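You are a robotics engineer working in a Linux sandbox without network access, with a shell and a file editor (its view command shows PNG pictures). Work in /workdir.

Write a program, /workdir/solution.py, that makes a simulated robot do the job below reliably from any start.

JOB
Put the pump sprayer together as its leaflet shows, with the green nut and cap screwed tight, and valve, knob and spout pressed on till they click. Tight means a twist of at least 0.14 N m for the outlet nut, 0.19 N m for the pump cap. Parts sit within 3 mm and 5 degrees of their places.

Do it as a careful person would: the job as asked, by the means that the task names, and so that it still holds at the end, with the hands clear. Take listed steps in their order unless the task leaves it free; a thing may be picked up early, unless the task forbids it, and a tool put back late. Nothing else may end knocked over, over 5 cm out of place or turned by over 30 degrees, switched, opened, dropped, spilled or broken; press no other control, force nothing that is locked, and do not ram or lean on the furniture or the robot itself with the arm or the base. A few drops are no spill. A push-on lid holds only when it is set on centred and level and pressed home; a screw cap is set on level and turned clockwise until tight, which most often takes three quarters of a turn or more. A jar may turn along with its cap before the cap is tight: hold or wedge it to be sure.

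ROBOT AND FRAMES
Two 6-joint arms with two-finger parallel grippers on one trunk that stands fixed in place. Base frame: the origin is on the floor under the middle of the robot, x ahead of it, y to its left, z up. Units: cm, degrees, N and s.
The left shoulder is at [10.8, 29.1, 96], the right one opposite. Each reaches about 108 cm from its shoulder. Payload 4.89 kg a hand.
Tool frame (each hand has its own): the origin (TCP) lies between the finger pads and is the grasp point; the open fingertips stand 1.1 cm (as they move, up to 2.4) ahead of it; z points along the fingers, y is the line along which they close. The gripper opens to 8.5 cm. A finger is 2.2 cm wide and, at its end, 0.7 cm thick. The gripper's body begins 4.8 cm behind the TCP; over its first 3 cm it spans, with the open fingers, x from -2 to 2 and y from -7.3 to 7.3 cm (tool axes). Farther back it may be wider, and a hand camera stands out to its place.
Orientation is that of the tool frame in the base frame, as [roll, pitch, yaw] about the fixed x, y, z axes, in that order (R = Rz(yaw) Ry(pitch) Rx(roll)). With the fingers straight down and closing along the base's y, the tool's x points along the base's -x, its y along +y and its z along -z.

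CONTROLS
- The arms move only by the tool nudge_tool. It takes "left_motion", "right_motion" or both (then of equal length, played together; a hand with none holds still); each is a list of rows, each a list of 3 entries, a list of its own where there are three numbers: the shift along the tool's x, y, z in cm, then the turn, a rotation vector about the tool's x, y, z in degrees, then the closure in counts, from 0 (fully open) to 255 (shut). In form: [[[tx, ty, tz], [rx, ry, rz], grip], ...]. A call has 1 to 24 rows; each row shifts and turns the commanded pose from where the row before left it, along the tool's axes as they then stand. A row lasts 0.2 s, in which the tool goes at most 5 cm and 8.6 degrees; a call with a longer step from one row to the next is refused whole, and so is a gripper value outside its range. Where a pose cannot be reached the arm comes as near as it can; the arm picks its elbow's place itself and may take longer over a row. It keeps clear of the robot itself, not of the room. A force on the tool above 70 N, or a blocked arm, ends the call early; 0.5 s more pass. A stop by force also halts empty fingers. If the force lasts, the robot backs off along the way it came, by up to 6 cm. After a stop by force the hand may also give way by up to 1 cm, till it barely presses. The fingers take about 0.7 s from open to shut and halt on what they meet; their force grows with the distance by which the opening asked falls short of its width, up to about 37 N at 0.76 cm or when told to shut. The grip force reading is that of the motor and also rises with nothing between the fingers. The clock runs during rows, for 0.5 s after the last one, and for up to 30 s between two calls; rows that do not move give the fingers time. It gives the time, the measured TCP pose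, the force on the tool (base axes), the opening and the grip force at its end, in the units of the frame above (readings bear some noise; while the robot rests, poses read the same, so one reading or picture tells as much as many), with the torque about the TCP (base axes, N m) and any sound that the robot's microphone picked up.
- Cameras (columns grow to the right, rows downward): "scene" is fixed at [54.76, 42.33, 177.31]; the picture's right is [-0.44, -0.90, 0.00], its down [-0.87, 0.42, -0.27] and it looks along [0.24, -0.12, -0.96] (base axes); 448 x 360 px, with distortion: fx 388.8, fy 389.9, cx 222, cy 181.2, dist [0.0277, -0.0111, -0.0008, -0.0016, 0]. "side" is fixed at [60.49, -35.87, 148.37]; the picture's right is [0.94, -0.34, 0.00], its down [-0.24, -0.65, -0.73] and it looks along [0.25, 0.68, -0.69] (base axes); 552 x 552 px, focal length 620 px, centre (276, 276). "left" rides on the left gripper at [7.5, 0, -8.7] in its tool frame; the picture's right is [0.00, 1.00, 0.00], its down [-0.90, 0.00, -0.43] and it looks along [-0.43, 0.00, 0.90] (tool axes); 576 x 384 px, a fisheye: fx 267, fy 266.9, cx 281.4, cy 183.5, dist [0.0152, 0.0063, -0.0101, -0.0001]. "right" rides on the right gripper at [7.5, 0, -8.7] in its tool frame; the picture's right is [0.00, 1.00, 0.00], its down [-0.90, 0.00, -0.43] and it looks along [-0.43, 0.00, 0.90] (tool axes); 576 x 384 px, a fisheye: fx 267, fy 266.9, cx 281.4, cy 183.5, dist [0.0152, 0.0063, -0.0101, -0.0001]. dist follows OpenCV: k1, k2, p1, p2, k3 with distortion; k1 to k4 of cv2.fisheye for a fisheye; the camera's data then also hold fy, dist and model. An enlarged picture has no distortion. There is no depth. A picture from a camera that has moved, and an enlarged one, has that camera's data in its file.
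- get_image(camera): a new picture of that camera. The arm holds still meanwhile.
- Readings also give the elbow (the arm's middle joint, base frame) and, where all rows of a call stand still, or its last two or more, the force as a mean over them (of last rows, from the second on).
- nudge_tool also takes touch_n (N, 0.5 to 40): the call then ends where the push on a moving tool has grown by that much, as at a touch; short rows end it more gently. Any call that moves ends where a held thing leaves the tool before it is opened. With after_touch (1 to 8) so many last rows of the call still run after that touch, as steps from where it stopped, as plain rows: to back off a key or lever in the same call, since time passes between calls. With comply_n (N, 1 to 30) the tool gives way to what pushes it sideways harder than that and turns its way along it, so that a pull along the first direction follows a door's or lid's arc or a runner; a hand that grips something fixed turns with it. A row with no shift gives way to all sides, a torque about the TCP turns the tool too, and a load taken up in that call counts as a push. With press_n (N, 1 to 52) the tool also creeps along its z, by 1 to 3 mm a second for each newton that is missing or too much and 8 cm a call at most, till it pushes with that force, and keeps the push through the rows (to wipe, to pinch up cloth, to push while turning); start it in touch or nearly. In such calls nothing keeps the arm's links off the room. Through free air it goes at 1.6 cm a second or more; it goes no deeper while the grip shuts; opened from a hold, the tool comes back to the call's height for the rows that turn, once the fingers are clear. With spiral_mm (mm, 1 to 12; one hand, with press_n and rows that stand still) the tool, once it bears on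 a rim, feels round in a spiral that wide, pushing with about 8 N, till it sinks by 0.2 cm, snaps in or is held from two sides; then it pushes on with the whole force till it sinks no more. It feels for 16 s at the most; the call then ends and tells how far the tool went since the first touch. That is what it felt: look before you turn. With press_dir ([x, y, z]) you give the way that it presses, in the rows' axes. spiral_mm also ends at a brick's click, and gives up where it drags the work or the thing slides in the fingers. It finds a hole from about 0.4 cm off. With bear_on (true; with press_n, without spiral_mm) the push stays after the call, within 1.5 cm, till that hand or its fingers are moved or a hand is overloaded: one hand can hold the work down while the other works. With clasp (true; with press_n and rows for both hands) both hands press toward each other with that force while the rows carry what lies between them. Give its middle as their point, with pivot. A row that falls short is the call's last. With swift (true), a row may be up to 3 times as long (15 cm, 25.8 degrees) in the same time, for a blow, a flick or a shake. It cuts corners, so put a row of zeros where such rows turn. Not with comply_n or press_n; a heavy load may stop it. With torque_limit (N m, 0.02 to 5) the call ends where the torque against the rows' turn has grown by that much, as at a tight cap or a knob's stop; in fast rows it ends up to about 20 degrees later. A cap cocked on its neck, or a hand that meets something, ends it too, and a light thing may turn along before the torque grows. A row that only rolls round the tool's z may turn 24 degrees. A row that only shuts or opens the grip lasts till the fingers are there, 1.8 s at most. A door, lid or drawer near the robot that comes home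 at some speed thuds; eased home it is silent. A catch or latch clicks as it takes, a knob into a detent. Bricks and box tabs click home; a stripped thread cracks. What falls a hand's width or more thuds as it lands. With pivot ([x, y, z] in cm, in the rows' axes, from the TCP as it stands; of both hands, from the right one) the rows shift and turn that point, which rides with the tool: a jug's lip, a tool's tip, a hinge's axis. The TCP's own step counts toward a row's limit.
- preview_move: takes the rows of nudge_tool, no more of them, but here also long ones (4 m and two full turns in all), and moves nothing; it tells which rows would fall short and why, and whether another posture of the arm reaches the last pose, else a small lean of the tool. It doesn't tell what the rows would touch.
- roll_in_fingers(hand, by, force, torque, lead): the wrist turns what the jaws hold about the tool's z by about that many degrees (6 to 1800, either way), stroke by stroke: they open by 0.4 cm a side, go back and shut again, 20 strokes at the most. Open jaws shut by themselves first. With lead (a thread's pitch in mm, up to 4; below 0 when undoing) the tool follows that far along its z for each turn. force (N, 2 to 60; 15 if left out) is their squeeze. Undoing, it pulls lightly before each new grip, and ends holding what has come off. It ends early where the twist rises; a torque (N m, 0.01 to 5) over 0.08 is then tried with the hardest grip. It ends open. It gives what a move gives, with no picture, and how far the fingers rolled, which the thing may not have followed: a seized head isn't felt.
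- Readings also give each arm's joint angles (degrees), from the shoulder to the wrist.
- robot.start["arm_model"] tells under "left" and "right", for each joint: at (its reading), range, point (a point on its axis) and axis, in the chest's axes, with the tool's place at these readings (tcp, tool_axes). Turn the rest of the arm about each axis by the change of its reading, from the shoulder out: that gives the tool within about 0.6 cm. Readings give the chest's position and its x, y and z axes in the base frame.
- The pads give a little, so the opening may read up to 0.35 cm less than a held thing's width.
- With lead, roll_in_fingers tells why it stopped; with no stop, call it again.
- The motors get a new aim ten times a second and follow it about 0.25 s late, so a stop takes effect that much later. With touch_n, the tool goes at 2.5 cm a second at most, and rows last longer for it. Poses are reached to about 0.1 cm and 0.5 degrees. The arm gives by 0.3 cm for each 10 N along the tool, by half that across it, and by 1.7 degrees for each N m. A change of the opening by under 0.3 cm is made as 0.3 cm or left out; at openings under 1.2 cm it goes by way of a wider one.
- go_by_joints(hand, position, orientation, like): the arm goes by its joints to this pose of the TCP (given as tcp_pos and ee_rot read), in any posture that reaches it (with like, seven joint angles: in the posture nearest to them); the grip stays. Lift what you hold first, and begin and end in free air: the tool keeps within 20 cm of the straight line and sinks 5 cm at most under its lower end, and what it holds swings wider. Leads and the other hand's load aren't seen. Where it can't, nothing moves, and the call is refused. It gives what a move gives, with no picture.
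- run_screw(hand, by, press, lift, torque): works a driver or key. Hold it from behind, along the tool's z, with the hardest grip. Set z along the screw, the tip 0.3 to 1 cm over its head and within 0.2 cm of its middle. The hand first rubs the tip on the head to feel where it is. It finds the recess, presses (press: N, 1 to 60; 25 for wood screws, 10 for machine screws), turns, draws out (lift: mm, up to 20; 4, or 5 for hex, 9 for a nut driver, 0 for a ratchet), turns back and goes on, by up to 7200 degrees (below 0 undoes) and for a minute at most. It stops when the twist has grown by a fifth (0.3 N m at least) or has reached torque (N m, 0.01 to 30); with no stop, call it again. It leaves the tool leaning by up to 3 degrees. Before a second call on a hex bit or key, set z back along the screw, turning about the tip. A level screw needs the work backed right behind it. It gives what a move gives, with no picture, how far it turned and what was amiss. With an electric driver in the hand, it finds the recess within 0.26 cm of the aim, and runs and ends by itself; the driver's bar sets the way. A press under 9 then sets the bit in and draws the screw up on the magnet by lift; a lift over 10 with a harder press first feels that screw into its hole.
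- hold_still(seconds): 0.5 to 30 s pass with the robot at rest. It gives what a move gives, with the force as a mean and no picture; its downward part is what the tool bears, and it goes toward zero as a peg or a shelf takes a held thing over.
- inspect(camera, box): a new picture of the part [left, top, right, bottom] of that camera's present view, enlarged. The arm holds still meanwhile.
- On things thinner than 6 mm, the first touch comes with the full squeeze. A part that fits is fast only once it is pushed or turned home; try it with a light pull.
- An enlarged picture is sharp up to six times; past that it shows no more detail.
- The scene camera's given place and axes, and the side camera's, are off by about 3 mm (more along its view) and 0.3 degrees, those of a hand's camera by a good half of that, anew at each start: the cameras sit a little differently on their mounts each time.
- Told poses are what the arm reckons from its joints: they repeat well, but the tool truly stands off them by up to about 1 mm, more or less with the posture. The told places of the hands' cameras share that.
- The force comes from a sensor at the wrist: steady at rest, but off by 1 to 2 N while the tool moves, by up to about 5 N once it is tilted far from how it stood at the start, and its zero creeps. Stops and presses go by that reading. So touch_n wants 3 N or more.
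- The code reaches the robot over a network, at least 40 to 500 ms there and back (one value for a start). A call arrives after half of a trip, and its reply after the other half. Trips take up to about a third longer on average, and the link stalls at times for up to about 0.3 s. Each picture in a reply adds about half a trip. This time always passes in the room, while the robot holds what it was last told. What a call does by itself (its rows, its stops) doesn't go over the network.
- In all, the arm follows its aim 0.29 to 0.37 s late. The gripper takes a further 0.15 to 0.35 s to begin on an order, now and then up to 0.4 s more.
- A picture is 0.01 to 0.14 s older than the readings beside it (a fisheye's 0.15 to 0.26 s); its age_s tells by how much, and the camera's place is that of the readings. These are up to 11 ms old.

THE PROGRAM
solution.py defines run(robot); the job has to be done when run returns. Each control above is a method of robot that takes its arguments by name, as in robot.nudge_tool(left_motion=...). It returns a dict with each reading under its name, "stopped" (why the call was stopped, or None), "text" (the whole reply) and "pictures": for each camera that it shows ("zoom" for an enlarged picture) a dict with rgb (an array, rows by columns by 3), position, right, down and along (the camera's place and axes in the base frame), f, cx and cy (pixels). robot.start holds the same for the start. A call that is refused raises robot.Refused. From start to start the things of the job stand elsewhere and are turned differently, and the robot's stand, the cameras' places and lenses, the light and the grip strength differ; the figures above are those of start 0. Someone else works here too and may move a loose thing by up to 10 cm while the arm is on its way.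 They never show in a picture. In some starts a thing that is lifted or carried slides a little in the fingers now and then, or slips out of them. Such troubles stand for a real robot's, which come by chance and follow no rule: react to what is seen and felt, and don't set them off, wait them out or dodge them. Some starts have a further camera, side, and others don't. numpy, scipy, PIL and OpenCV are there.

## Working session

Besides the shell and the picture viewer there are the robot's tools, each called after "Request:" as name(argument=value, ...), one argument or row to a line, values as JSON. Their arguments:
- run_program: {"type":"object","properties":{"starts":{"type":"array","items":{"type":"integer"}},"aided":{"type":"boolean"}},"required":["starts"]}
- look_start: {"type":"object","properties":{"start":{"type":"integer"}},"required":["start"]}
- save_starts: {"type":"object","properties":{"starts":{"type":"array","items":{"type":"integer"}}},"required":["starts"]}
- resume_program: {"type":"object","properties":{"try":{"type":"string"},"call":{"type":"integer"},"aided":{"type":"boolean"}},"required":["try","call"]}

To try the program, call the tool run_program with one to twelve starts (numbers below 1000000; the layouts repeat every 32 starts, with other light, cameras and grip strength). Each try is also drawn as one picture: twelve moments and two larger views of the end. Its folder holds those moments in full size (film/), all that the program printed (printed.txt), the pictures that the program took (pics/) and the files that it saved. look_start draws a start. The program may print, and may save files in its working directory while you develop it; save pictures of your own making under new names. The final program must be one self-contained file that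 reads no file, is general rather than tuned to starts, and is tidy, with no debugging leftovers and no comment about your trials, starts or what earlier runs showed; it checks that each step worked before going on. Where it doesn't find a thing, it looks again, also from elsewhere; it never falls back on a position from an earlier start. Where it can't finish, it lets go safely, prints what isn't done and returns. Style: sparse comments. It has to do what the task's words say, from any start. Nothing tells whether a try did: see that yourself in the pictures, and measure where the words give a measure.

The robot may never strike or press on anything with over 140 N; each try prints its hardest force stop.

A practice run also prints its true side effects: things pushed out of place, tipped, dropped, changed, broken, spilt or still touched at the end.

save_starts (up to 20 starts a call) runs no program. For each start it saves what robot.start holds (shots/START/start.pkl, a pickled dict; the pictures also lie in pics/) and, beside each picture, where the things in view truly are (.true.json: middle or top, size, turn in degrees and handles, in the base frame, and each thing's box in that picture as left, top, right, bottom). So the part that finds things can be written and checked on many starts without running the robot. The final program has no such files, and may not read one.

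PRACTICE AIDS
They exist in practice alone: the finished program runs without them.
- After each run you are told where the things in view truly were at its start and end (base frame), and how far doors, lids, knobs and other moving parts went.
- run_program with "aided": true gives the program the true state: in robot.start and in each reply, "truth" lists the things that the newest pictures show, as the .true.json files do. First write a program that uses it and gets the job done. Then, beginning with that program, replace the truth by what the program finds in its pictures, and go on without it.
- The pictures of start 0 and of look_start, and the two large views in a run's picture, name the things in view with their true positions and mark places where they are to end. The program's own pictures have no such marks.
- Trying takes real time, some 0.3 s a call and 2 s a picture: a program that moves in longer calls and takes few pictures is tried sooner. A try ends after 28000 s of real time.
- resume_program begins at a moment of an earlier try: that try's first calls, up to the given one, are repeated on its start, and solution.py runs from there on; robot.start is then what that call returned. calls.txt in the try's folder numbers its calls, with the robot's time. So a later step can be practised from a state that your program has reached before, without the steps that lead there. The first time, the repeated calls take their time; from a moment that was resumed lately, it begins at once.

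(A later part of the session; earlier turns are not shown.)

```bash
cd /workdir && cat src/01_base.py src/02_shapes.py src/03_vision.py
```

```text
"""Puts the pump sprayer together in the order of its leaflet.

Things are found by fitting their known shapes to pictures: roughly from the scene
camera, finely from the working hand's camera, which is first calibrated on the tank.
Lengths are in cm, angles in degrees, and poses are 4 x 4 matrices in the base frame.
"""
import functools
import itertools
import time
from collections import namedtuple

import cv2
import numpy as np
from scipy.ndimage import gaussian_filter1d
from scipy.optimize import least_squares
from scipy.spatial.transform import Rotation

TABLE_Z = 72.0
X, Y, Z = np.eye(3)
HOME = np.eye(4)
inv = np.linalg.inv
norm = np.linalg.norm


class Trouble(Exception):
    """A step went wrong, and may be tried again."""


class Lost(Exception):
    """A thing is nowhere to be seen."""


# ---------------------------------------------------------------- geometry

def unit(v):
    v = np.asarray(v, float)
    return v / np.maximum(norm(v, axis=-1, keepdims=True), 1e-12)


def pose_of(position, rotation=np.eye(3)):
    pose = np.eye(4)
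    pose[:3, :3], pose[:3, 3] = rotation, position
    return pose


def shift(x, y=None, z=None):
    return pose_of(x if y is None else (x, y, z))


def turn(axis, degrees, about=(0, 0, 0)):
    rotation = cv2.Rodrigues(unit(axis) * np.radians(degrees))[0]
    return pose_of(about - rotation @ np.asarray(about, float), rotation)


def twist(move):
    """The pose for a shift and a rotation vector in degrees."""
    return pose_of(move[:3], cv2.Rodrigues(np.radians(move[3:]))[0])


def frame(position, z, x):
    z = unit(z)
    x = unit(x - z * np.dot(x, z))
    return pose_of(position, np.column_stack([x, np.cross(z, x), z]))


def standing(x, y, yaw=0.0, z=TABLE_Z):
    return shift(x, y, z) @ turn(Z, yaw)


def apply(pose, points):
    return np.asarray(points, float) @ pose[:3, :3].T + pose[:3, 3]


def apply_each(poses, points):
    return points @ poses[:, :3, :3].transpose(0, 2, 1) + poses[:, None, :3, 3]


def angle(u, v):
    return np.degrees(np.arccos(np.clip(np.sum(unit(u) * unit(v), axis=-1), -1, 1)))


def wrap(degrees):
    return (degrees + 180) % 360 - 180


def heading(v):
    return np.degrees(np.arctan2(v[1], v[0]))


def level(degrees):
    return np.array([np.cos(np.radians(degrees)), np.sin(np.radians(degrees)), 0.0])


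def rotation_between(a, b):
    """The rotation vector from pose a to pose b, in a's axes."""
    return Rotation.from_matrix(a[:3, :3].T @ b[:3, :3]).as_rotvec(degrees=True)


def distance(a, b):
    return norm(a[:3, 3] - b[:3, 3])


def near(a, b, length, degrees):
    return distance(a, b) < length and norm(rotation_between(a, b)) < degrees


def straight(a, b, step=4.5):
    """Evenly spaced poses on the straight way from a to b, without a itself."""
    way, spin = b[:3, 3] - a[:3, 3], rotation_between(a, b)
    count = int(max(norm(way) / step, norm(spin) / 8.3)) + 1
    return [shift(way * s) @ a @ twist(np.r_[0, 0, 0, spin * s])
            for s in np.arange(1, count + 1) / count]


def ramp(value, low, high):
    return np.clip((value - low) / (high - low), 0, 1)


# ---------------------------------------------------------------- shapes

def circle(radius, z, count=48):
    a = np.arange(count) * 2 * np.pi / count
    return np.stack([radius * np.cos(a), radius * np.sin(a), np.full(count, z)], 1)


class Shape:
    """Convex hulls and rims that show in pictures; boxes and rods that are in the way.

    Each hull and rim has a cue: a colour, 'dark' or 'light' against its
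    surroundings, or 'edge' for any contrast.
    """

    def __init__(self):
        self.hulls, self.rims, self.solids, self.members = [], [], [], []

    def lathe(self, cue, *profile, at=HOME):
        for (r0, z0), (r1, z1) in zip(profile, profile[1:]):
            if z1 > z0:
                self.hulls.append((cue, apply(at, np.vstack([circle(r0, z0), circle(r1, z1)]))))
                self.rod(max(r0, r1), z0, z1, at)
        return self

    def rod(self, radius, z0, z1, at=HOME):
        half = np.array([radius, radius, (z1 - z0) / 2])
        self.solids.append((True, at @ shift(0, 0, (z0 + z1) / 2), half))
        return self

    def box(self, cue, xs, ys, zs, at=HOME):
        corners = np.array(list(itertools.product(xs, ys, zs)), float)
        if cue:
            self.hulls.append((cue, apply(at, corners)))
        self.solids.append((False, at @ shift(corners.mean(0)), np.ptp(corners, axis=0) / 2))
        return self

    def rim(self, cue, radius, z, at=HOME):
        self.rims.append((cue, apply(at, circle(radius, z)), at[:3, 2]))
        return self

    def add(self, other, at=HOME):
        self.members.append((other, at))
        self.hulls += [(cue, apply(at, points)) for cue, points in other.hulls]
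        self.rims += [(cue, apply(at, points), at[:3, :3] @ up) for cue, points, up in other.rims]
        self.solids += [(is_rod, at @ pose, half) for is_rod, pose, half in other.solids]
        return self

    @property
    def corners(self):
        return np.vstack([points for _, points in self.hulls])

    @property
    def middle(self):
        corners = self.corners
        return (corners.min(0) + corners.max(0)) / 2

    @property
    def extent(self):
        return norm(self.corners - self.middle, axis=1).max()

    def skin(self, spacing):
        """Points all over the solids."""
        points = []
        for is_rod, pose, half in self.solids:
            lines = [np.linspace(-h, h, int(np.ceil(2 * h / spacing)) + 1) for h in half]
            grid = np.array(list(itertools.product(*lines)))
            grid = grid[(np.abs(grid) > half - 1e-6).any(1)]
            if is_rod:
                grid[:, :2] = unit(grid[:, :2]) * np.abs(grid[:, :2]).max(1, keepdims=True)
            points.append(apply(pose, grid))
        return np.vstack(points)

    def gap(self, points):
        """The signed distance from each point to the nearest solid."""
        flat = np.reshape(points, (-1, 3))
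        best = np.full(len(flat), 99.0)
        for is_rod, pose, half in self.solids:
            x, y, z = np.abs(pose[:3, :3].T @ (flat - pose[:3, 3]).T)
            if is_rod:
                out = np.array([np.sqrt(x * x + y * y) - half[0], z - half[2]])
            else:
                out = np.array([x, y, z]) - half[:, None]
            outside = np.sqrt((np.maximum(out, 0) ** 2).sum(0))
            best = np.minimum(best, outside + np.minimum(out.max(0), 0))
        return best.reshape(np.shape(points)[:-1])

    def in_sight(self, eye, points, grow):
        """The solids that come near the bundle of sight lines to these points."""
        if len(self.solids) < 4 or not len(points):
            return self.solids
        offsets = np.array([pose[:3, 3] for _, pose, _ in self.solids]) - eye
        sizes = norm(np.array([half for *_, half in self.solids]) + grow, axis=1) / norm(offsets, axis=1)
        axis = points.mean(0) - eye
        apart = angle(offsets, axis) - angle(points - eye, axis).max()
        return itertools.compress(self.solids, (sizes > 1) | (np.sin(np.radians(np.minimum(apart, 90))) < sizes))

    def crossed(self, eye, points, grow=0.0, until=1.0):
        """Whether the sight line to each point meets a solid before that share of its length."""
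        hit = np.zeros(len(points), bool)
        for is_rod, pose, half in self.in_sight(eye, points, grow):
            start = (eye - pose[:3, 3]) @ pose[:3, :3]
            way = (points - eye) @ pose[:3, :3] + 1e-9
            size = half + grow
            ends = np.sort([(-size - start) / way, (size - start) / way], axis=0)
            first, last = ends[0].max(1), ends[1].min(1)
            if is_rod:
                a, b = (way[:, :2] ** 2).sum(1), way[:, :2] @ start[:2]
                root = b * b - a * (start[:2] @ start[:2] - size[0] ** 2)
                spread = np.sqrt(np.maximum(root, 0))
                first = np.maximum(first, (-b - spread) / a)
                last = np.minimum(last, (-b + spread) / a)
            hit |= (first < last) & (first < until) & (last > 0)
        return hit


def ring_shape():
    shape = Shape()
    section = (2.81, 0), (2.81, 0.8), (2.28, 0.8), (2.16, 0.65), (2.16, 0.15), (2.28, 0)
    loops = [circle(r, z, 24) for r, z in section]
    for i in range(24):
        shape.hulls.append(('orange', np.vstack([loop[[i - 1, i]] for loop in loops])))
    for i in range(12):
        shape.box(None, (2.15, 2.8), (-0.66, 0.66), (0, 0.8), turn(Z, 30 * i))
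    return shape


def tank_shape():
    shape = Shape().lathe('light', (5.9, 0), (6.2, 0.3), (6.2, 9.3), (5.6, 10.4))
    shape.rim('edge', 5.6, 10.4)
    shape.lathe('light', (2.05, 10.4), (2.05, 13.0)).rim('light', 2.05, 13.0)
    shape.rim('dark', 1.6, 12.9)
    for boss in (OUTLET, VALVE_BOSS):
        shape.lathe('light', (0.9, 10.4), (0.9, 12.0), at=boss).rim('light', 0.9, 12.0, boss)
        shape.rim('dark', 0.5, 11.9, boss)
    bends = np.array([(5.5, 0, 8.1), (9.4, 0, 8.1), (11.0, 0, 6.6), (11.0, 0, 3.7), (9.4, 0, 2.2),
                      (5.5, 0, 2.2)])
    for a, b in zip(bends, bends[1:]):
        shape.lathe('light', (1.15, -0.4), (1.15, norm(b - a) + 0.4), at=frame(a, b - a, Y))
    return shape


def block_shape():
    shape = Shape().box('wood', (-3.2, 3.2), (-9.75, 9.75), (0, 7.5))
    for hole, radius in ((TUBE_HOLE, 0.55), (PLUNGER_HOLE, 1.27), (BARREL_HOLE, 1.65)):
        shape.rim('dark', radius, 7.5, hole)
    return shape


def leaflet_shape():
    lean = turn(Y, 27.5)
    shape = Shape().box('light', (0, 0.2), (-21, 21), (0, 29.6), lean)
    return shape.box(None, (0, 5), (-21, 21), (3, 28), lean).box(None, (0, 19), (-21, 21), (0, 1))


def table_shape():
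    """The wall stands along the table's left edge, and a cluttered bench on its right."""
    shape = Shape().box(None, (-33.5, 33.5), (-34, 34), (-4, 0))
    shape.hulls.append(('edge', np.array([[x, y, 0.0] for x in (-33.5, 33.5) for y in (-34, 34)])))
    shape.box(None, (-200, 200), (34.6, 60), (-72, 200))
    shape.box(None, (-25, 60), (-130, -35), (-72, 1)).box(None, (0, 60), (-130, -40), (0, 12))
    return shape.box(None, (-27, 60), (-130, -48), (0, 28))


TABLE_HALF = (33.5, 34.0)
OUTLET, VALVE_BOSS = shift(-4.6, 0, 0), shift(0, -4.6, 0)
TUBE_HOLE, PLUNGER_HOLE, BARREL_HOLE = shift(0, -6.25, 0), shift(0, 0.2, 0), shift(0, 6.9, 0)
NOZZLE = shift(0, 0, 2.73) @ turn(Y, 76)

SHAPES = {
    'table': table_shape(),
    'leaflet': leaflet_shape(),
    'block': block_shape(),
    'tank': tank_shape(),
    'rest': Shape().lathe('wood', (2.79, 0), (2.79, 0.57), (1.2, 0.57), (1.2, 2.4))
                   .rim('edge', 1.2, 2.4).rim('dark', 0.51, 2.3),
    'tube': Shape().lathe('blue', (0.2, 0), (0.3, 0.2), (0.3, 10.0), (0.43, 10.3), (0.43, 10.8),
                          (0.85, 10.8), (0.85, 11.7), (0.75, 11.8)),
    'nut': Shape().lathe('green', (1.45, 0), (1.45, 2.35), (1.23, 2.35), (1.23, 3.96))
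                  .rim('edge', 0.55, 3.96),
    'valve': Shape().lathe('red', (1.25, 0), (1.25, 1.8), (0.6, 1.8), (0.6, 2.57), (0.95, 2.57),
                           (0.95, 3.05), (0.81, 3.2)),
    'ring': ring_shape(),
    'barrel': Shape().lathe('edge', (1.52, 0), (1.52, 9.0), (2.04, 9.0), (2.04, 9.9))
                     .rim('edge', 2.04, 9.9).rim('dark', 1.2, 9.8),
    'plunger': Shape().lathe('dark', (1.15, 0), (1.15, 1.0))
                      .lathe('edge', (0.6, 1.0), (0.6, 13.4), (0.44, 13.7)).rim('edge', 0.44, 13.7),
    'cap': Shape().lathe('green', (2.59, 0), (2.59, 3.1)).rim('edge', 2.59, 3.1)
                  .rim('edge', 0.65, 3.05),
    'knob': Shape().lathe('yellow', (1.38, 0), (1.38, 1.76), (2.09, 1.76), (2.09, 2.57), (1.4, 3.0)),
    'spout': Shape().lathe('dark', (0.26, 0), (0.45, 0.36), (0.45, 1.4), (1.04, 1.4), (1.04, 3.56),
                           (0.93, 3.73))
                    .lathe('green', (0.58, 3.73), (0.58, 4.0))
                    .lathe('dark', (0.44, 0.6), (0.44, 2.4), at=NOZZLE)
                    .lathe('brass', (0.6, 2.4), (0.6, 3.27), (0.29, 3.77), at=NOZZLE),
}


# ---------------------------------------------------------------- vision

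# hue, its tolerance, and the saturation from which a colour counts
COLOURS = {'green': (121, 28, 0.16), 'yellow': (53, 9, 0.35), 'orange': (21, 9, 0.3),
           'red': (2, 10, 0.25), 'blue': (214, 25, 0.2), 'wood': (36, 10, 0.25),
           'brass': (42, 14, 0.35)}

Outline = namedtuple('Outline', 'points pixels normals cues share')
Fit = namedtuple('Fit', 'pose score')
NO_FIT = Fit(None, 0.0)


def cue_map(cue, rgb):
    """An image that is higher inside what has this cue than around it."""
    if cue in COLOURS:
        hue, tolerance, least = COLOURS[cue]
        hues, saturation, value = cv2.split(cv2.cvtColor(np.maximum(rgb, 0), cv2.COLOR_RGB2HSV))
        saturation = saturation * value / (value + 8)
        return (ramp(np.abs(wrap(hues - hue)), 1.3 * tolerance, 0.7 * tolerance)
                * ramp(saturation, 0.6 * least, least + 0.25))[..., None]
    if cue == 'edge':
        return np.log(np.maximum(rgb, 0) + 6) * 1.5
    light = np.log(np.maximum(rgb.mean(-1, keepdims=True), 0) + 6)
    return light * 2 if cue == 'light' else -light


def stitch(tiles):
    """One picture of enlarged ones that overlap, with their exposures evened out."""
    focal = tiles[0]['f']
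    warps = [np.array([[1, 0, -t['cx']], [0, 1, -t['cy']]]) * focal / t['f'] for t in tiles]
    low = np.min([warp[:, 2] for warp in warps], 0)
    high = np.max([warp @ [*t['rgb'].shape[1::-1], 1] for warp, t in zip(warps, tiles)], 0)
    width, height = (high - low).astype(int)
    whole, filled = np.zeros((height, width, 3), np.float32), np.zeros((height, width), bool)
    for warp, tile in zip(warps, tiles):
        warp[:, 2] -= low
        padded = np.dstack([tile['rgb'], np.ones(tile['rgb'].shape[:2])]).astype(np.float32)
        placed = cv2.warpAffine(padded, warp, (width, height))
        rgb, covered = placed[..., :3], placed[..., 3] > 0.99
        shared = covered & filled
        if shared.any():
            rgb = rgb * whole[shared].mean() / rgb[shared].mean()
        whole[covered & ~filled] = rgb[covered & ~filled]
        filled |= covered
    return dict(tiles[0], rgb=whole, cx=-low[0], cy=-low[1])


class View:
    """A picture without distortion, with what hides things in it."""

    def __init__(self, picture, white=1.0, mount=np.zeros(6)):
        self.rgb = (picture['rgb'] / white).astype(np.float32)
        self.focal, self.centre = picture['f'], np.array([picture['cx'], picture['cy']])
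        self.size = np.array(self.rgb.shape[1::-1])
        self.told = frame(picture['position'], picture['along'], np.array(picture['right']))
        self.pose = self.told @ twist(mount)
        self.robot, self.things = Shape(), Shape()
        self.cache = {}

    @property
    def eye(self):
        return self.pose[:3, 3]

    def project(self, points):
        local = (points - self.eye) @ self.pose[:3, :3]
        return local[..., :2] / np.maximum(local[..., 2:], 0.5) * self.focal + self.centre

    def ray(self, pixels):
        flat = (np.asarray(pixels) - self.centre) / self.focal
        return np.concatenate([flat, np.ones_like(flat[..., :1])], -1) @ self.pose[:3, :3].T

    def on_plane(self, pixels, z):
        ray = self.ray(pixels)
        return self.eye + ray * (z - self.eye[2]) / np.minimum(ray[..., 2:], -0.02)

    def scale(self, point):
        """Pixels for each cm at that point."""
        return self.focal / max((point - self.eye) @ self.pose[:3, 2], 0.5)

    def sample(self, pixels):
        return cv2.remap(self.rgb, pixels.astype(np.float32), None, cv2.INTER_LINEAR,
                         borderMode=cv2.BORDER_REPLICATE)

    def shows(self, points):
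        pixels = self.project(points)
        inside = ((pixels > 4) & (pixels < self.size - 5)).all(1)
        margin = 0.2 + 0.006 * norm(points.mean(0) - self.eye)
        behind = 1 + 4 / norm(points - self.eye, axis=1)
        return (inside & ~self.robot.crossed(self.eye, points, margin, behind)
                & ~self.things.crossed(self.eye, points, -0.03, 1 - (behind - 1) / 30))

    def slopes(self, cue, step):
        """Gradients of a cue at a coarser resolution, with their strength levelled off."""
        if (cue, step) not in self.cache:
            small = cv2.GaussianBlur(self.rgb, (0, 0), 0.4 * step)[::step, ::step]
            image = cue_map(cue, np.ascontiguousarray(small))
            slope = np.stack([np.gradient(image, axis=1), np.gradient(image, axis=0)], -1)
            strength = norm(slope, axis=-1)
            slope = np.take_along_axis(slope, strength.argmax(-1)[..., None, None], 2)[:, :, 0]
            self.cache[cue, step] = -slope / (strength.max(-1, keepdims=True) + 0.07)
        return self.cache[cue, step]


def outline(view, shape, pose, count=200):
    """Visible points on a shape's outline and rims, with their outward normals in the picture."""
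    if shape.members:
        return joint_outline(view, shape.members, pose, count)
    loops = []
    for cue, points, *up in shape.hulls + shape.rims:
        if up and angle(pose[:3, :3] @ up[0], view.eye - apply(pose, points[0])) > 80:
            continue
        pixels = view.project(apply(pose, points)).astype(np.float32)
        order = cv2.convexHull(pixels, returnPoints=False)[:, 0]
        loops.append((cue, points[order], pixels[order]))
    starts, ends = (np.vstack([np.roll(loop[1], k, 0) for loop in loops]) for k in (0, -1))
    tails, heads = (np.vstack([np.roll(loop[2], k, 0) for loop in loops]) for k in (0, -1))
    owner = np.concatenate([np.full(len(loop[1]), i) for i, loop in enumerate(loops)])
    is_hole = np.array([False] * len(shape.hulls)
                       + [cue == 'dark' or np.ptp(rim[:, 0]) < 1.4 for cue, rim, _ in shape.rims])
    lengths = norm(heads - tails, axis=1) * np.where(is_hole[owner], 3, 1) + 1e-9
    passed = np.cumsum(lengths)
    marks = np.arange(0.1, passed[-1], max(passed[-1] / (4 * count), 1.0))
    edge = np.searchsorted(passed, marks)
    part = 1 - (passed[edge] - marks) / lengths[edge]
    points = starts[edge] + part[:, None] * (ends - starts)[edge]
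    normals = unit((heads - tails)[edge][:, ::-1] * [1, -1])
    placed = apply(pose, points)
    pixels = view.project(placed)

    keep = np.ones(len(points), bool)
    is_rim = owner[edge] >= len(shape.hulls)
    probes = pixels + 0.6 * normals
    for _, _, loop in loops[:len(shape.hulls)]:
        within = np.flatnonzero(keep & ~is_rim & ((probes > loop.min(0)) & (probes < loop.max(0))).all(1))
        sides = (np.roll(loop, -1, 0) - loop)[:, ::-1] * [1, -1]
        keep[within] = (probes[within] @ sides.T - (loop * sides).sum(1)).max(1) > 0
    if is_rim.any():
        keep[is_rim] = ~shape.crossed(apply(inv(pose), view.eye), points[is_rim], -0.13)
    chosen = np.flatnonzero(keep)
    chosen = chosen[np.linspace(0, len(chosen) - 1, min(count, len(chosen))).astype(int)]
    seen = view.shows(placed[chosen])
    chosen = chosen[seen]
    cues = np.array([loop[0] for loop in loops])[owner[edge[chosen]]]
    return Outline(points[chosen], pixels[chosen], normals[chosen], cues, seen.mean())


def joint_outline(view, members, pose, count):
    """The outlines of a thing and of the parts on it, less what they hide of one another."""
    eye, lines = apply(inv(pose), view.eye), []
    for i, (shape, at) in enumerate(members):
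        line = outline(view, shape, pose @ at, count // 3 if i else count)
        points, keep = apply(at, line.points), np.ones(len(line.points), bool)
        for other, place in members[:i] + members[i + 1:]:
            keep &= ~other.crossed(apply(inv(place), eye), apply(inv(place), points), -0.03, 0.995)
        lines.append(Outline(points[keep], line.pixels[keep], line.normals[keep], line.cues[keep],
                             line.share))
    return Outline(*map(np.concatenate, list(zip(*lines))[:4]), lines[0].share)


def find_edges(view, line, reach):
    """For each outline point, how far out along its normal the edge lies, and how clear it is."""
    pitch = max(0.5, reach / 12)
    steps = np.arange(-1 - round(reach / pitch) - 5, round(reach / pitch) + 7) * pitch
    along = line.normals[:, ::-1] * [1, -1]
    strips = line.pixels[:, None] + steps[:, None] * line.normals[:, None]
    profile = sum(view.sample(strips + k * along[:, None]) for k in (-1.2, 0, 1.2)) / 3
    score = np.zeros(profile.shape[:2])
    for cue in set(line.cues):
        rows = line.cues == cue
        slope = -gaussian_filter1d(cue_map(cue, profile[rows]), 1.5, axis=1, order=1)
        score[rows] = np.abs(slope).max(-1) if cue == 'edge' else np.maximum(slope[..., 0], 0)
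    score /= score + 0.04
    peak = (score >= np.roll(score, 1, 1)) & (score >= np.roll(score, -1, 1))
    rank = score * peak * np.exp(-0.35 * (steps / reach) ** 2) * (np.abs(steps) <= reach + pitch)
    rows, best = np.arange(len(score)), rank.argmax(1)
    clarity = score[rows, best] * (rank[rows, best] > 0)

    contrast = norm(gaussian_filter1d(profile, 1.5, axis=1, order=1), axis=-1)
    around = np.clip(best[:, None] + np.arange(-3, 4), 1, len(steps) - 2)
    best = around[rows, contrast[rows[:, None], around].argmax(1)]
    a, b, c = (contrast[rows, best + k] for k in (-1, 0, 1))
    fraction = np.clip(0.5 * (a - c) / np.minimum(a - 2 * b + c, -1e-6), -0.5, 0.5)
    return steps[best] + pitch * fraction, clarity


def refine(views, shape, guess, slack, axes=np.eye(3), reach=0.25):
    """Moves a pose onto the edges. Slack is how far it may be off along and about the axes."""
    pivot = pose_of(apply(guess, shape.middle), axes)
    move, pose = np.zeros(6), guess
    prior = np.diag(1 / np.square(np.asarray(slack, float)))
    for narrowing in (1, 0.7, 0.45, 0.3, 0.15, 0.1, 0.1):
        slopes, offsets, weights, widths, shares = [], [], [], [], []
        for view in views:
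            line = outline(view, shape, pose)
            shares.append(line.share)
            if len(line.points) < 8:
                continue
            width = max(1.5, reach * narrowing * view.scale(pivot[:3, 3]))
            offset, clarity = find_edges(view, line, width)
            placed = apply(pose, line.points)
            depth = (placed - view.eye) @ view.pose[:3, 2]
            inward = -((line.pixels - view.centre) * line.normals).sum(1)
            push = np.c_[line.normals * view.focal, inward] / depth[:, None] @ view.pose[:3, :3].T
            swing = np.radians(np.cross(placed - pivot[:3, 3], push))
            slopes.append(np.c_[push @ axes, swing @ axes])
            offsets.append(offset)
            weights.append(clarity)
            widths.append(np.full(len(offset), width))
        if not slopes:
            return NO_FIT
        slopes = np.vstack(slopes)
        offsets, weights, widths = map(np.concatenate, (offsets, weights, widths))
        step = np.zeros(6)
        for _ in range(4):
            miss = offsets - slopes @ step
            weight = 0.3 * (weights / (1 + (3 * miss / widths) ** 2)) ** 2
            step = np.linalg.solve(slopes.T * weight @ slopes + prior,
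                                   slopes.T @ (weight * offsets) - prior @ move)
        move = move + step
        pose = pivot @ twist(move) @ inv(pivot) @ guess
    found = np.abs(offsets - slopes @ step) < 1.2
    return Fit(pose, np.mean(found * ramp(weights, 0.1, 0.4)) * min(1, 0.5 + max(shares)))


def match(view, shape, guess, spread, keep_height=True, detail=30):
    """Slides a pose's outline over the picture; gives the best score and the pose moved there."""
    middle = apply(guess, shape.middle)
    scale = view.scale(middle)
    step = max(1, round(scale / np.clip(detail / shape.extent, detail / 20, detail / 2.7)))
    line = outline(view, shape, guess, 110)
    if line.share < 0.2:
        return 0.0, guess
    span = int(min(spread * scale / step, 150)) + 1
    score = np.zeros((2 * span + 1, 2 * span + 1), np.float32)
    for cue in set(line.cues):
        padded = np.pad(view.slopes(cue, step), ((span, span + 1), (span, span + 1), (0, 0)))
        rows = line.cues == cue
        for (u, v), (a, b) in zip(np.round(line.pixels[rows] / step).astype(int), line.normals[rows]):
            window = padded[v:v + len(score), u:u + len(score)]
            agreement = window[..., 0] * a + window[..., 1] * b
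            score += np.abs(agreement) if cue == 'edge' else np.maximum(agreement, -0.3)
    row, column = np.unravel_index(score.argmax(), score.shape)
    pixel = view.project(middle) + (np.array([column, row]) - span) * step
    if keep_height:
        moved = view.on_plane(pixel, middle[2])
    else:
        moved = view.eye + view.ray(pixel) * view.focal / scale
    return score.max() / len(line.points) * min(1, 0.5 + line.share), shift(moved - middle) @ guess


def best_of(fits):
    return max(fits, key=lambda fit: fit.score, default=NO_FIT)


def shortlist(view, shape, guesses, spread, keep_height, detail, kept):
    ranked = sorted((match(view, shape, guess, spread, keep_height, detail) for guess in guesses),
                    key=lambda item: -item[0])
    return [pose for score, pose in ranked[:kept] if score > 0.7 * ranked[0][0]]


def locate(view, shape, guesses, spread, slack, axes=np.eye(3), keep_height=True):
    """The best fit of a shape within that spread of any of the guesses."""
    for detail, kept in ((30, 8), (75, 3)):
        guesses = shortlist(view, shape, guesses, spread, keep_height, detail, kept)
        spread = min(spread, 0.12 * shape.extent)
    fits = [refine([view], shape, guess, slack, axes, max(0.25, 0.03 * shape.extent)) for guess in guesses]
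    return best_of(Fit(pose, (support + match(view, shape, pose, 0, keep_height, 75)[0]) / 2)
                   for pose, support in fits if support)


def locate_freely(view, shape, guesses, spread):
    """As locate, for a part that may stand at any slant; the score pays for that freedom."""
    corners, centre = shape.corners, shape.middle

    def above_table(pose):
        sight = apply(pose, centre) - view.eye
        return shift(sight / sight[2] * max(TABLE_Z - apply(pose, corners)[:, 2].min(), 0)) @ pose

    slack = (1, 1, 0.4, 10, 10, 10)
    poses = shortlist(view, shape, map(above_table, guesses), spread, True, 16, 20 + len(guesses) // 20)
    for reach in (0.5, 0.3):
        fits = [refine([view], shape, pose, slack, reach=reach) for pose in poses]
        poses = [above_table(fit.pose) for fit in fits if fit.score]
        poses = shortlist(view, shape, poses, 0.3, True, 30, 8 + len(poses) // 5)
    fit = locate(view, shape, poses, 0.3, slack)
    return Fit(fit.pose, max(fit.score - 0.06, 0))
```

```bash
cd /workdir && cat src/04_arm.py src/05_scene.py src/06_eyes.py
```

```text
# ---------------------------------------------------------------- the arm

UPPER_ARM, FOREARM, WRIST_SIDE, WRIST_OUT, HAND_LENGTH = 42.5, 39.2, 13.4, 10.0, 24.2
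FULL_GAP, GIVE = 8.5, 0.048
CAMERA = frame((7.5, 0, -8.7), (-0.43, 0, 0.903), Y)

Posture = namedtuple('Posture', 'elbow wrist centre out across bend roll')


def fingertip(gap):
    """How far the fingertips stand ahead of the TCP at that opening."""
    return np.sqrt(32.66 - (gap / 2 - 0.58) ** 2) - 3.33


def finger_shape(gap):
    shape, inner, tip = Shape(), gap / 2, fingertip(gap)
    for side in (HOME, turn(Z, 180)):
        shape.box(None, (-1.1, 1.1), (inner, inner + 0.7), (tip - 3.8, tip), side)
        shape.box(None, (-0.8, 0.8), (inner + 0.7, inner + 1.4), (tip - 4.2, tip - 0.6), side)
    return shape


def palm_shape(gap):
    shape, inner, tip = Shape(), gap / 2, fingertip(gap)
    for side in (HOME, turn(Z, 180)):
        shape.box(None, (-1.5, 1.5), (inner, inner + 3.2), (tip - 5.7, tip - 4.0), side)
        shape.box(None, (-2, 2), (inner, 6.1 + 0.15 * gap), (-9.5, tip - 5.7), side)
    shape.box(None, (-2, 2), (-4.2, 4.2), (-10.5, -4.8)).rod(3.8, -14, -8.4)
    return shape.box(None, (-5.4, -2.9), (-1.8, 1.8), (-12.2, -8.4))


@functools.lru_cache(None)
def hand_points(gap):
    """Points on the fingers, and on the rest of the hand with its camera."""
    camera = Shape().box(None, (6.4, 10), (-2.2, 2.2), (-11.7, -8.4))
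    return finger_shape(gap).skin(0.75), palm_shape(gap).add(camera).skin(2.0)


class Arm:
    """One arm: where its links lie for a pose of the tool, and its moves."""

    def __init__(self, robot, side):
        self.robot, self.side = robot, side
        self.reading, self.clicked = robot.start, False
        self.base = np.add(robot.start['arm_model'][side]['point'][0], robot.start['chest position'])
        self.offset = -WRIST_SIDE if side == 'left' else WRIST_SIDE
        self.aim = self.pose
        self.first_heading = heading(self.aim[:3, 3] - self.base)
        self.closure = round(255 * max(0, 1 - self.gap / FULL_GAP))

    def note(self, reading):
        self.reading = reading
        self.clicked |= 'snap' in str(reading.get('heard'))

    def read(self, name):
        return np.array(self.reading[f'{self.side}_{name}'], float)

    @property
    def pose(self):
        rotation = Rotation.from_euler('xyz', self.read('ee_rot'), degrees=True)
        return pose_of(self.read('tcp_pos'), rotation.as_matrix())

    @property
    def gap(self):
        return float(self.read('finger_gap'))

    def posture(self, poses):
        poses = np.reshape(poses, (-1, 4, 4))
        x, y, z, position = poses[:, :3].transpose(2, 0, 1)
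        centre = position - HAND_LENGTH * z
        away = centre - self.base
        pan = np.arctan2(away[:, 1], away[:, 0])
        pan -= np.arcsin(np.clip(self.offset / norm(away[:, :2], axis=1), -1, 1))
        ahead = np.stack([np.cos(pan), np.sin(pan), 0 * pan], 1)
        across = np.cross(Z, ahead)
        out = unit(np.cross(z, across))
        wrist = centre - WRIST_OUT * out - self.offset * across
        far, high = ((wrist - self.base) * ahead).sum(1), wrist[:, 2] - self.base[2]
        cosine = (far ** 2 + high ** 2 - UPPER_ARM ** 2 - FOREARM ** 2) / (2 * UPPER_ARM * FOREARM)
        bend = np.arccos(np.clip(cosine, -1, 1))
        lift = np.arctan2(far, high) - np.arctan2(FOREARM * np.sin(bend),
                                                  UPPER_ARM + FOREARM * np.cos(bend))
        elbow = self.base + UPPER_ARM * (np.sin(lift)[:, None] * ahead + np.cos(lift)[:, None] * Z)
        roll = np.arctan2((y * out).sum(1), -(x * out).sum(1))
        return Posture(elbow, wrist, centre, out, across, np.degrees(bend), np.degrees(roll))

    def strain(self, poses):
        """A cost for each pose that grows toward the joints' limits, and is infinite past them."""
        poses = np.reshape(poses, (-1, 4, 4))
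        posture = self.posture(poses)
        sideways = np.abs(angle(poses[:, :3, 2], posture.across) - 90)
        cost = (2 * ramp(posture.bend, 40, 10) ** 2 + ramp(posture.bend, 125, 150)
                + ramp(np.abs(posture.roll), 60, 165) ** 2 + ramp(sideways, 45, 65))
        within = ((posture.bend > 10) & (posture.bend < 150) & (np.abs(posture.roll) < 166)
                  & (sideways < 65))
        return np.where(within, cost, np.inf)

    def balls(self, poses):
        """Centres and radii of balls that hold the links, for each pose."""
        poses = np.reshape(poses, (-1, 4, 4))
        posture = self.posture(poses)
        beside = self.offset * posture.across
        chains = ((poses[:, :3, 3] - 16 * poses[:, :3, 2], posture.centre, 3, 5.0),
                  (posture.centre, posture.wrist + beside, 3, 6.0),
                  (posture.wrist + beside, posture.wrist, 3, 6.8),
                  (posture.wrist, posture.elbow, 8, 5.5),
                  (posture.elbow, posture.elbow + beside, 3, 8.0))
        centres = [np.linspace(a, b, count, axis=1) for a, b, count, _ in chains]
        return np.hstack(centres), np.concatenate([[r] * count for *_, count, r in chains])

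    def hand_shape(self):
        return Shape().add(finger_shape(self.gap), self.pose).add(palm_shape(self.gap), self.pose)

    def shape(self):
        shape = self.hand_shape()
        centres, radii = self.balls(self.pose)
        for centre, radius in zip(centres[0], 0.75 * radii):
            shape.rod(radius, -radius, radius, shift(centre))
        return shape

    def rolled(self, pose, roll):
        """The pose turned about the tool's z till the last joint stands at that angle."""
        return pose @ turn(Z, roll - self.posture(pose).roll[0])

    def glide(self, a, b):
        """Poses from a to b on a straight way that keeps the last joint within its range."""
        first, last = self.posture([a, b]).roll
        axis, lean = np.cross(a[:3, 2], b[:3, 2]) + 1e-9, angle(a[:3, 2], b[:3, 2])
        count = int(max(distance(a, b) / 4.5, abs(last - first) / 8, lean / 8)) + 1
        while True:
            poses = [self.rolled(shift((b - a)[:3, 3] * s) @ turn(axis, lean * s, a[:3, 3]) @ a,
                                 first + (last - first) * s) for s in np.arange(count + 1) / count]
            if max(norm(rotation_between(*pair)) for pair in zip(poses, poses[1:])) < 8.3:
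                return poses[1:]
            count += 1

    def follow(self, poses, **options):
        """Moves through the poses, a row for each; tells why it stopped early, if it did."""
        for first in range(0, len(poses), 24):
            rows = []
            for pose in poses[first:first + 24]:
                rows.append([apply(inv(self.aim), pose[:3, 3]).tolist(),
                             rotation_between(self.aim, pose).tolist(), self.closure])
                self.aim = pose
            self.note(self.robot.nudge_tool(**{f'{self.side}_motion': rows}, **options))
            if self.reading['stopped']:
                self.aim = self.pose
                return self.reading['stopped']
            if 'press_n' in options:
                self.aim = self.pose @ shift(0, 0, GIVE * abs(self.read('force')[2]))
                return None
        self.track()
        return None

    def track(self):
        """Corrects the reckoned aim by what the motors' rounding doesn't explain."""
        pose = self.pose
        error = np.r_[(pose - self.aim)[:3, 3], self.aim[:3, :3] @ rotation_between(self.aim, pose)]
        rounding = np.repeat([0.06, 0.35], 3)
        excess = twist(error - np.clip(error, -rounding, rounding))
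        self.aim = pose_of(self.aim[:3, 3] + excess[:3, 3], excess[:3, :3] @ self.aim[:3, :3])

    def slide(self, goal, step=4.5, **options):
        return self.follow(straight(self.aim, goal, step), **options)

    def lift(self, height, step=1.5, **options):
        return self.slide(shift(0, 0, height) @ self.aim, step, **options)

    def press(self, force):
        self.follow([self.aim] * 6, press_n=force)

    def ease(self):
        self.slide(self.pose)

    def wind(self, degrees, force, **options):
        """Turns the tool clockwise under a push; gives how far it went and why it stopped."""
        roll = self.posture(self.pose).roll[0]
        stopped = self.slide(self.aim @ turn(Z, degrees), press_n=force, **options)
        return self.posture(self.pose).roll[0] - roll, stopped

    def set_gap(self, gap):
        closure = int(np.clip(round(255 * (1 - gap / FULL_GAP)), 0, 255))
        if closure != self.closure:
            self.closure = closure
            self.follow([self.aim])

    def settle(self):
        self.note(self.robot.hold_still(seconds=0.5))

    def tuck(self, swing=0):
        """A pose up near the shoulder, out of the scene camera's way."""
        spot = self.base + 29 * level(self.first_heading + np.sign(self.offset) * swing) + 16 * Z
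        return self.rolled(frame(spot, -Z, X), 0)


# ---------------------------------------------------------------- where things are

PARTS = ('tube', 'nut', 'valve', 'ring', 'barrel', 'plunger', 'cap', 'knob', 'spout')
# the slants of its axis at which a part can lie on the table
LYING = {'tube': [87], 'nut': [90, 98], 'valve': [90, 103.5], 'barrel': [86.7], 'plunger': [92.5],
         'cap': [90], 'knob': [68, 90], 'spout': [90]}
UPSIDE_DOWN = ('nut', 'valve', 'barrel', 'cap', 'knob')
HOLES = {'tube': TUBE_HOLE @ shift(0, 0, 1.2), 'plunger': PLUNGER_HOLE @ shift(0, 0, 1.2)}
BLOB_CUES = {'tube': 'blue', 'nut': 'green', 'valve': 'red', 'ring': 'orange', 'cap': 'green',
             'knob': 'yellow', 'spout': 'dark', 'block': 'wood', 'rest': 'wood'}
FLAT = (2, 2, 0.01, 0.01, 0.01, 10)
# scores of a fit: good enough to go by, and too good to look for a better one
SURE, CLEAR = 0.52, 0.66


def resting(name, pose):
    """The pose shifted so that the part rests on the table with its middle over the origin."""
    middle = apply(pose, SHAPES[name].middle)
    return shift(-middle[0], -middle[1], TABLE_Z - apply(pose, SHAPES[name].corners)[:, 2].min()) @ pose


def on_side(name, slants, step):
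    return [turn(Z, yaw) @ turn(Y, slant) @ turn(Z, roll) for yaw in range(0, 360, step)
            for slant in slants for roll in ((82, -82) if name == 'spout' else (0,))]


def stances(name, step, any_way):
    """The ways in which a thing is laid out on the table, or else may have fallen there."""
    poses = [] if name in ('tube', 'spout') else [HOME]
    if name in ('tank', 'block'):
        poses = [turn(Z, yaw) for yaw in range(0, 360, step)]
    if any_way and name in UPSIDE_DOWN:
        poses.append(turn(X, 180))
    if name in LYING and (any_way or name in ('nut', 'valve', 'spout')):
        poses += on_side(name, LYING[name], step)
    return [resting(name, pose) for pose in poses]


@functools.lru_cache(None)
def tumbles(name):
    """Poses of a part that is turned every way about its middle, which is at the origin."""
    poses = []
    for slant in range(0, 91 if name == 'ring' else 181, 15):
        count = round(23 * np.sin(np.radians(slant))) + 1
        poses += [turn(Z, 360 * i / count) @ turn(Y, slant) @ turn(Z, roll) for i in range(count)
                  for roll in range(0, 360, 24 if name == 'spout' else 360)]
    return np.array(poses) @ shift(-SHAPES[name].middle)


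class Scene:
    """The last known pose of each thing. A part that has a seat on a thing goes with it."""

    def __init__(self):
        self.poses, self.seats, self.last_seen = {}, {}, {}

    def put(self, name, pose):
        self.poses[name] = pose
        self.poses.update({part: pose @ self.seats[part][1] for part in self.riders(name)})

    def correct(self, name, pose):
        """Takes a finer pose of a thing; a small error in it is one that all things share."""
        error = pose[:3, 3] - self.poses[name][:3, 3]
        if norm(error) < 1.3:
            self.poses = {thing: shift(error) @ old for thing, old in self.poses.items()}
        self.put(name, pose)

    def seat(self, name, base, seat):
        self.seats[name] = base, seat
        self.poses[name] = self.poses[base] @ seat

    def lose(self, name, last_seen):
        self.last_seen[name] = last_seen * [1, 1, 0] + TABLE_Z * Z
        self.poses.pop(name, None)
        self.seats.pop(name, None)

    def discover(self, name, pose):
        """Takes note of a thing on the table; the block comes with the parts that stand in it."""
        is_new = name not in self.poses
        self.seats.pop(name, None)
        self.put(name, pose)
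        for part in HOLES if is_new and name == 'block' else ():
            self.seat(part, name, HOLES[part])

    def riders(self, name):
        return [part for part, (base, _) in self.seats.items() if base == name]

    def loose(self):
        return [part for part in PARTS if part in self.poses and part not in self.seats]

    def is_covered(self, name):
        """Whether another part lies on top of this one."""
        skin = apply(self.poses[name], SHAPES[name].skin(0.5))
        lifted = np.vstack([skin + height * Z for height in (1.0, 1.8)])
        return any(SHAPES[part].gap(apply(inv(self.poses[part]), lifted)).min() < -0.3
                   for part in self.loose() if part != name and self.middle(part)[2] > self.middle(name)[2])

    def whole(self, name):
        """The shape of a thing with the parts on it."""
        shape = Shape().add(SHAPES[name])
        for part in self.riders(name):
            shape.add(SHAPES[part], self.seats[part][1])
        return shape

    def around(self, name):
        """The shape of all that may hide a thing."""
        return self.shape(skip=('table', name, *self.riders(name)))

    def highest(self, names=None, skip=()):
        names = names or set(self.poses) - {'table', 'leaflet', *skip}
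        return max(apply(self.poses[name], SHAPES[name].corners)[:, 2].max() for name in names)

    def middle(self, name):
        return apply(self.poses[name], SHAPES[name].middle)

    def shape(self, skip=()):
        shape = Shape()
        for name, pose in self.poses.items():
            if name not in skip:
                shape.add(SHAPES[name], pose)
        return shape

    def clearance(self, points, radii=0.0, skip=()):
        """The distance from each ball to the nearest thing, up to 4 cm."""
        flat = points.reshape(-1, 3)
        radii = np.broadcast_to(radii, points.shape[:-1]).ravel()
        best = np.full(len(flat), 4.0)
        for name, pose in self.poses.items():
            if name not in skip:
                offset = flat - self.middle(name)
                reach = 999 if name == 'table' else 1.3 * SHAPES[name].extent + 4 + radii
                close = np.flatnonzero(np.einsum('ij,ij->i', offset, offset) < reach ** 2)
                gaps = SHAPES[name].gap(apply(inv(pose), flat[close])) - radii[close]
                best[close] = np.minimum(best[close], gaps)
        return best.reshape(points.shape[:-1])

    def table_points(self, step, border=0.0):
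        xs, ys = (np.linspace(border - h, h - border, round(2 * (h - border) / step) + 1)
                  for h in TABLE_HALF)
        return apply(self.poses['table'], [(x, y, 0) for x in xs for y in ys])

    def over_table(self, points, border=0.0):
        local = apply(inv(self.poses['table']), points)
        return (np.abs(local[..., :2]) < np.subtract(TABLE_HALF, border)).all(-1)

    def white(self, view):
        """The colour cast of a camera, from the well-lit part of the grey table."""
        points = self.table_points(1.5, 2)
        colours = view.sample(view.project(points[view.shows(points)])[None])[0]
        colours = colours[colours.mean(1) > np.percentile(colours.mean(1), 40)]
        colour = np.median(colours, 0)
        return colour / colour.mean()

    def find_table(self, view):
        """Finds the table and the leaflet, which stands at its back."""
        ahead = view.on_plane(view.size / 2, TABLE_Z)
        guesses = [standing(*ahead[:2], yaw) for yaw in range(0, 180, 3)]
        table = locate(view, SHAPES['table'], guesses, 45, FLAT).pose
        if table is None:
            return False
        options = []
        for quarter in range(4):
            pose = table @ turn(Z, 90 * quarter)
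            if angle(pose[:3, 0], pose[:3, 3] * [1, 1, 0]) < 75:
                guesses = [pose @ standing(8, y, yaw, 0) for y in (-10, 10) for yaw in range(-16, 17, 4)]
                options.append((locate(view, SHAPES['leaflet'], guesses, 14, FLAT), pose))
        leaflet, table = max(options, key=lambda option: option[0].score)
        table = locate(view, SHAPES['table'], [table @ turn(Z, yaw) for yaw in (-2, 0, 2)], 3, FLAT)
        if min(table.score, leaflet.score) < 0.25:
            return False
        self.poses.update(table=table.pose, leaflet=leaflet.pose)
        return True

    def blobs(self, view, name):
        """Places on the table, the block or the tank that have the colour of a thing."""
        smooth = cv2.GaussianBlur(view.rgb, (0, 0), 1.2)
        if BLOB_CUES[name] == 'dark':
            grey = np.clip(smooth.mean(-1), 0, 255).astype(np.uint8)
            mask = grey < 0.5 * cv2.medianBlur(grey, 2 * round(view.focal / 40) + 1)
        else:
            mask = cue_map(BLOB_CUES[name], smooth)[..., 0] > 0.4
        mask = cv2.morphologyEx(mask.astype(np.uint8), cv2.MORPH_OPEN, np.ones((3, 3)))
        _, _, stats, centres = cv2.connectedComponentsWithStats(mask)
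        over, places = (5 if name == 'block' else 1.3) * Z, []
        for i in 1 + np.argsort(-stats[1:, cv2.CC_STAT_AREA])[:60]:
            for top in (0, 7.5, 10.4) if name in PARTS else (0,):
                spot = view.on_plane(centres[i], TABLE_Z + top + over[2])[None]
                borne = view.things.gap(spot - 1.2 * over) < 0.5 if top else self.over_table(spot, -2)
                hidden = view.things.crossed(view.eye, spot, -0.4) | view.robot.crossed(view.eye, spot)
                if borne & ~hidden and stats[i, cv2.CC_STAT_AREA] > 0.7 * view.scale(spot[0]) ** 2:
                    places.append(spot[0] - over)
        return places[:14]

    def has_room(self, name, fit):
        if not fit.score:
            return False
        corners = apply(fit.pose, SHAPES[name].corners)
        return (self.over_table(corners.mean(0)) and corners[:, 2].min() > TABLE_Z - 0.9
                and self.clearance(corners, skip=('table', name, *self.riders(name))).min() > -0.9)

    def search(self, view, name, any_way=False):
        """The best fit of a thing anywhere on the table; a part may also lean on other things."""
        view.things, shape = self.around(name), self.whole(name)

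        def at(spot, poses):
            return [shift(spot - TABLE_Z * Z) @ pose for pose in poses]

        extent = SHAPES[name].extent
        if name in BLOB_CUES:
            spots, spread = self.blobs(view, name), 1.5 + (1.2 if name == 'tube' else 0.4) * extent
        else:
            spots, spread = self.table_points(2 * extent, extent), 1.25 * extent
        rough = [(locate(view, shape, at(spot, stances(name, 15, any_way)), spread, FLAT), spot) for spot in spots]
        rough, fits = sorted(rough, key=lambda item: -item[0].score)[:3], []
        for fit, spot in rough:
            if fit.score > 0.3:
                spot = np.r_[apply(fit.pose, SHAPES[name].middle)[:2], spot[2]]
                fits.append(locate(view, shape, at(spot, stances(name, 5, any_way)), 0.6 * extent, FLAT))
        best = best_of(fit for fit in fits if self.has_room(name, fit))
        for _, spot in rough if any_way and name in PARTS else ():
            if best.score < CLEAR:
                fit = locate_freely(view, shape, at(spot, [resting(name, pose) for pose in tumbles(name)]), spread)
                best = best_of([best, fit]) if self.has_room(name, fit) else best
        return best


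# ---------------------------------------------------------------- cameras

class Overhead:
    """The scene camera, enlarged tile by tile."""

    def __init__(self, robot, arms):
        self.robot, self.arms, self.white = robot, arms, 1.0
        self.size = np.array(robot.start['pictures']['scene']['rgb'].shape[1::-1])

    def picture(self):
        tile, tiles = np.round(self.size / 2.8), []
        for cell in sorted(itertools.product((0, 0.5, 1), repeat=2), key=lambda c: -c.count(0.5)):
            corner = np.round((self.size - tile) * cell)
            box = np.r_[corner, corner + tile].astype(int).tolist()
            tiles.append(self.robot.inspect(camera='scene', box=box)['pictures']['zoom'])
        return stitch(tiles)

    def view(self, picture=None):
        view = View(picture or self.picture(), self.white)
        for arm in self.arms:
            view.robot.add(arm.shape())
        return view


class HandCamera:
    def __init__(self, robot, arm):
        self.robot, self.arm = robot, arm
        self.white, self.mount = 1.0, np.zeros(6)
        lens = robot.start['pictures'][arm.side]
        self.focal, self.centre = lens['f'], np.array([lens['cx'], lens['cy']])
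        self.size = np.array(lens['rgb'].shape[1::-1])

    def view(self, points, border=12):
        """A view of these points, as large as it can be."""
        self.arm.settle()
        local = apply(inv(self.arm.pose @ CAMERA), points)
        off_axis = np.radians(angle(local, Z))[:, None]
        pixels = np.clip(self.centre + self.focal * off_axis * unit(local[:, :2]), 0, self.size)
        half = np.clip(np.ptp(pixels, axis=0).max() / 2 + border, 50, self.size[1] / 2)
        middle = np.clip((pixels.min(0) + pixels.max(0)) / 2, half, self.size - half)
        box = np.r_[middle - half, middle + half].astype(int).tolist()
        picture = self.robot.inspect(camera=self.arm.side, box=box)['pictures']['zoom']
        view = View(picture, self.white, self.mount)
        view.robot = self.arm.hand_shape()
        return view

    def calibrate(self, sightings, tank):
        """Solves for the camera's mount and the tank's pose from fits in several views."""
        marks = np.vstack([circle(5.6, 10.4, 6), circle(1.6, 13, 4), circle(6.2, 5, 3),
                           apply(OUTLET, circle(0.5, 12, 3)), apply(VALVE_BOSS, circle(0.5, 12, 3))])
        seen = [view.project(apply(pose, marks)) for view, pose in sightings]
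        spread = np.r_[[0.3] * 3, [0.3] * 3, 9, 9, 90, [0.03] * 3 * len(sightings)]

        def placed(unknown):
            return shift(*unknown[6:8], 0) @ tank @ turn(Z, unknown[8])

        def misses(unknown):
            parts = [unknown / spread]
            for (view, _), pixels, slip in zip(sightings, seen, unknown[9:].reshape(-1, 3)):
                view.pose = shift(slip) @ view.told @ twist(unknown[:6])
                parts.append((view.project(apply(placed(unknown), marks)) - pixels).ravel())
            return np.concatenate(parts)

        unknown = least_squares(misses, np.zeros(len(spread)), x_scale=spread, loss='soft_l1').x
        self.mount = unknown[:6]
        return placed(unknown), np.sqrt(np.mean(misses(unknown)[len(spread):] ** 2))
```

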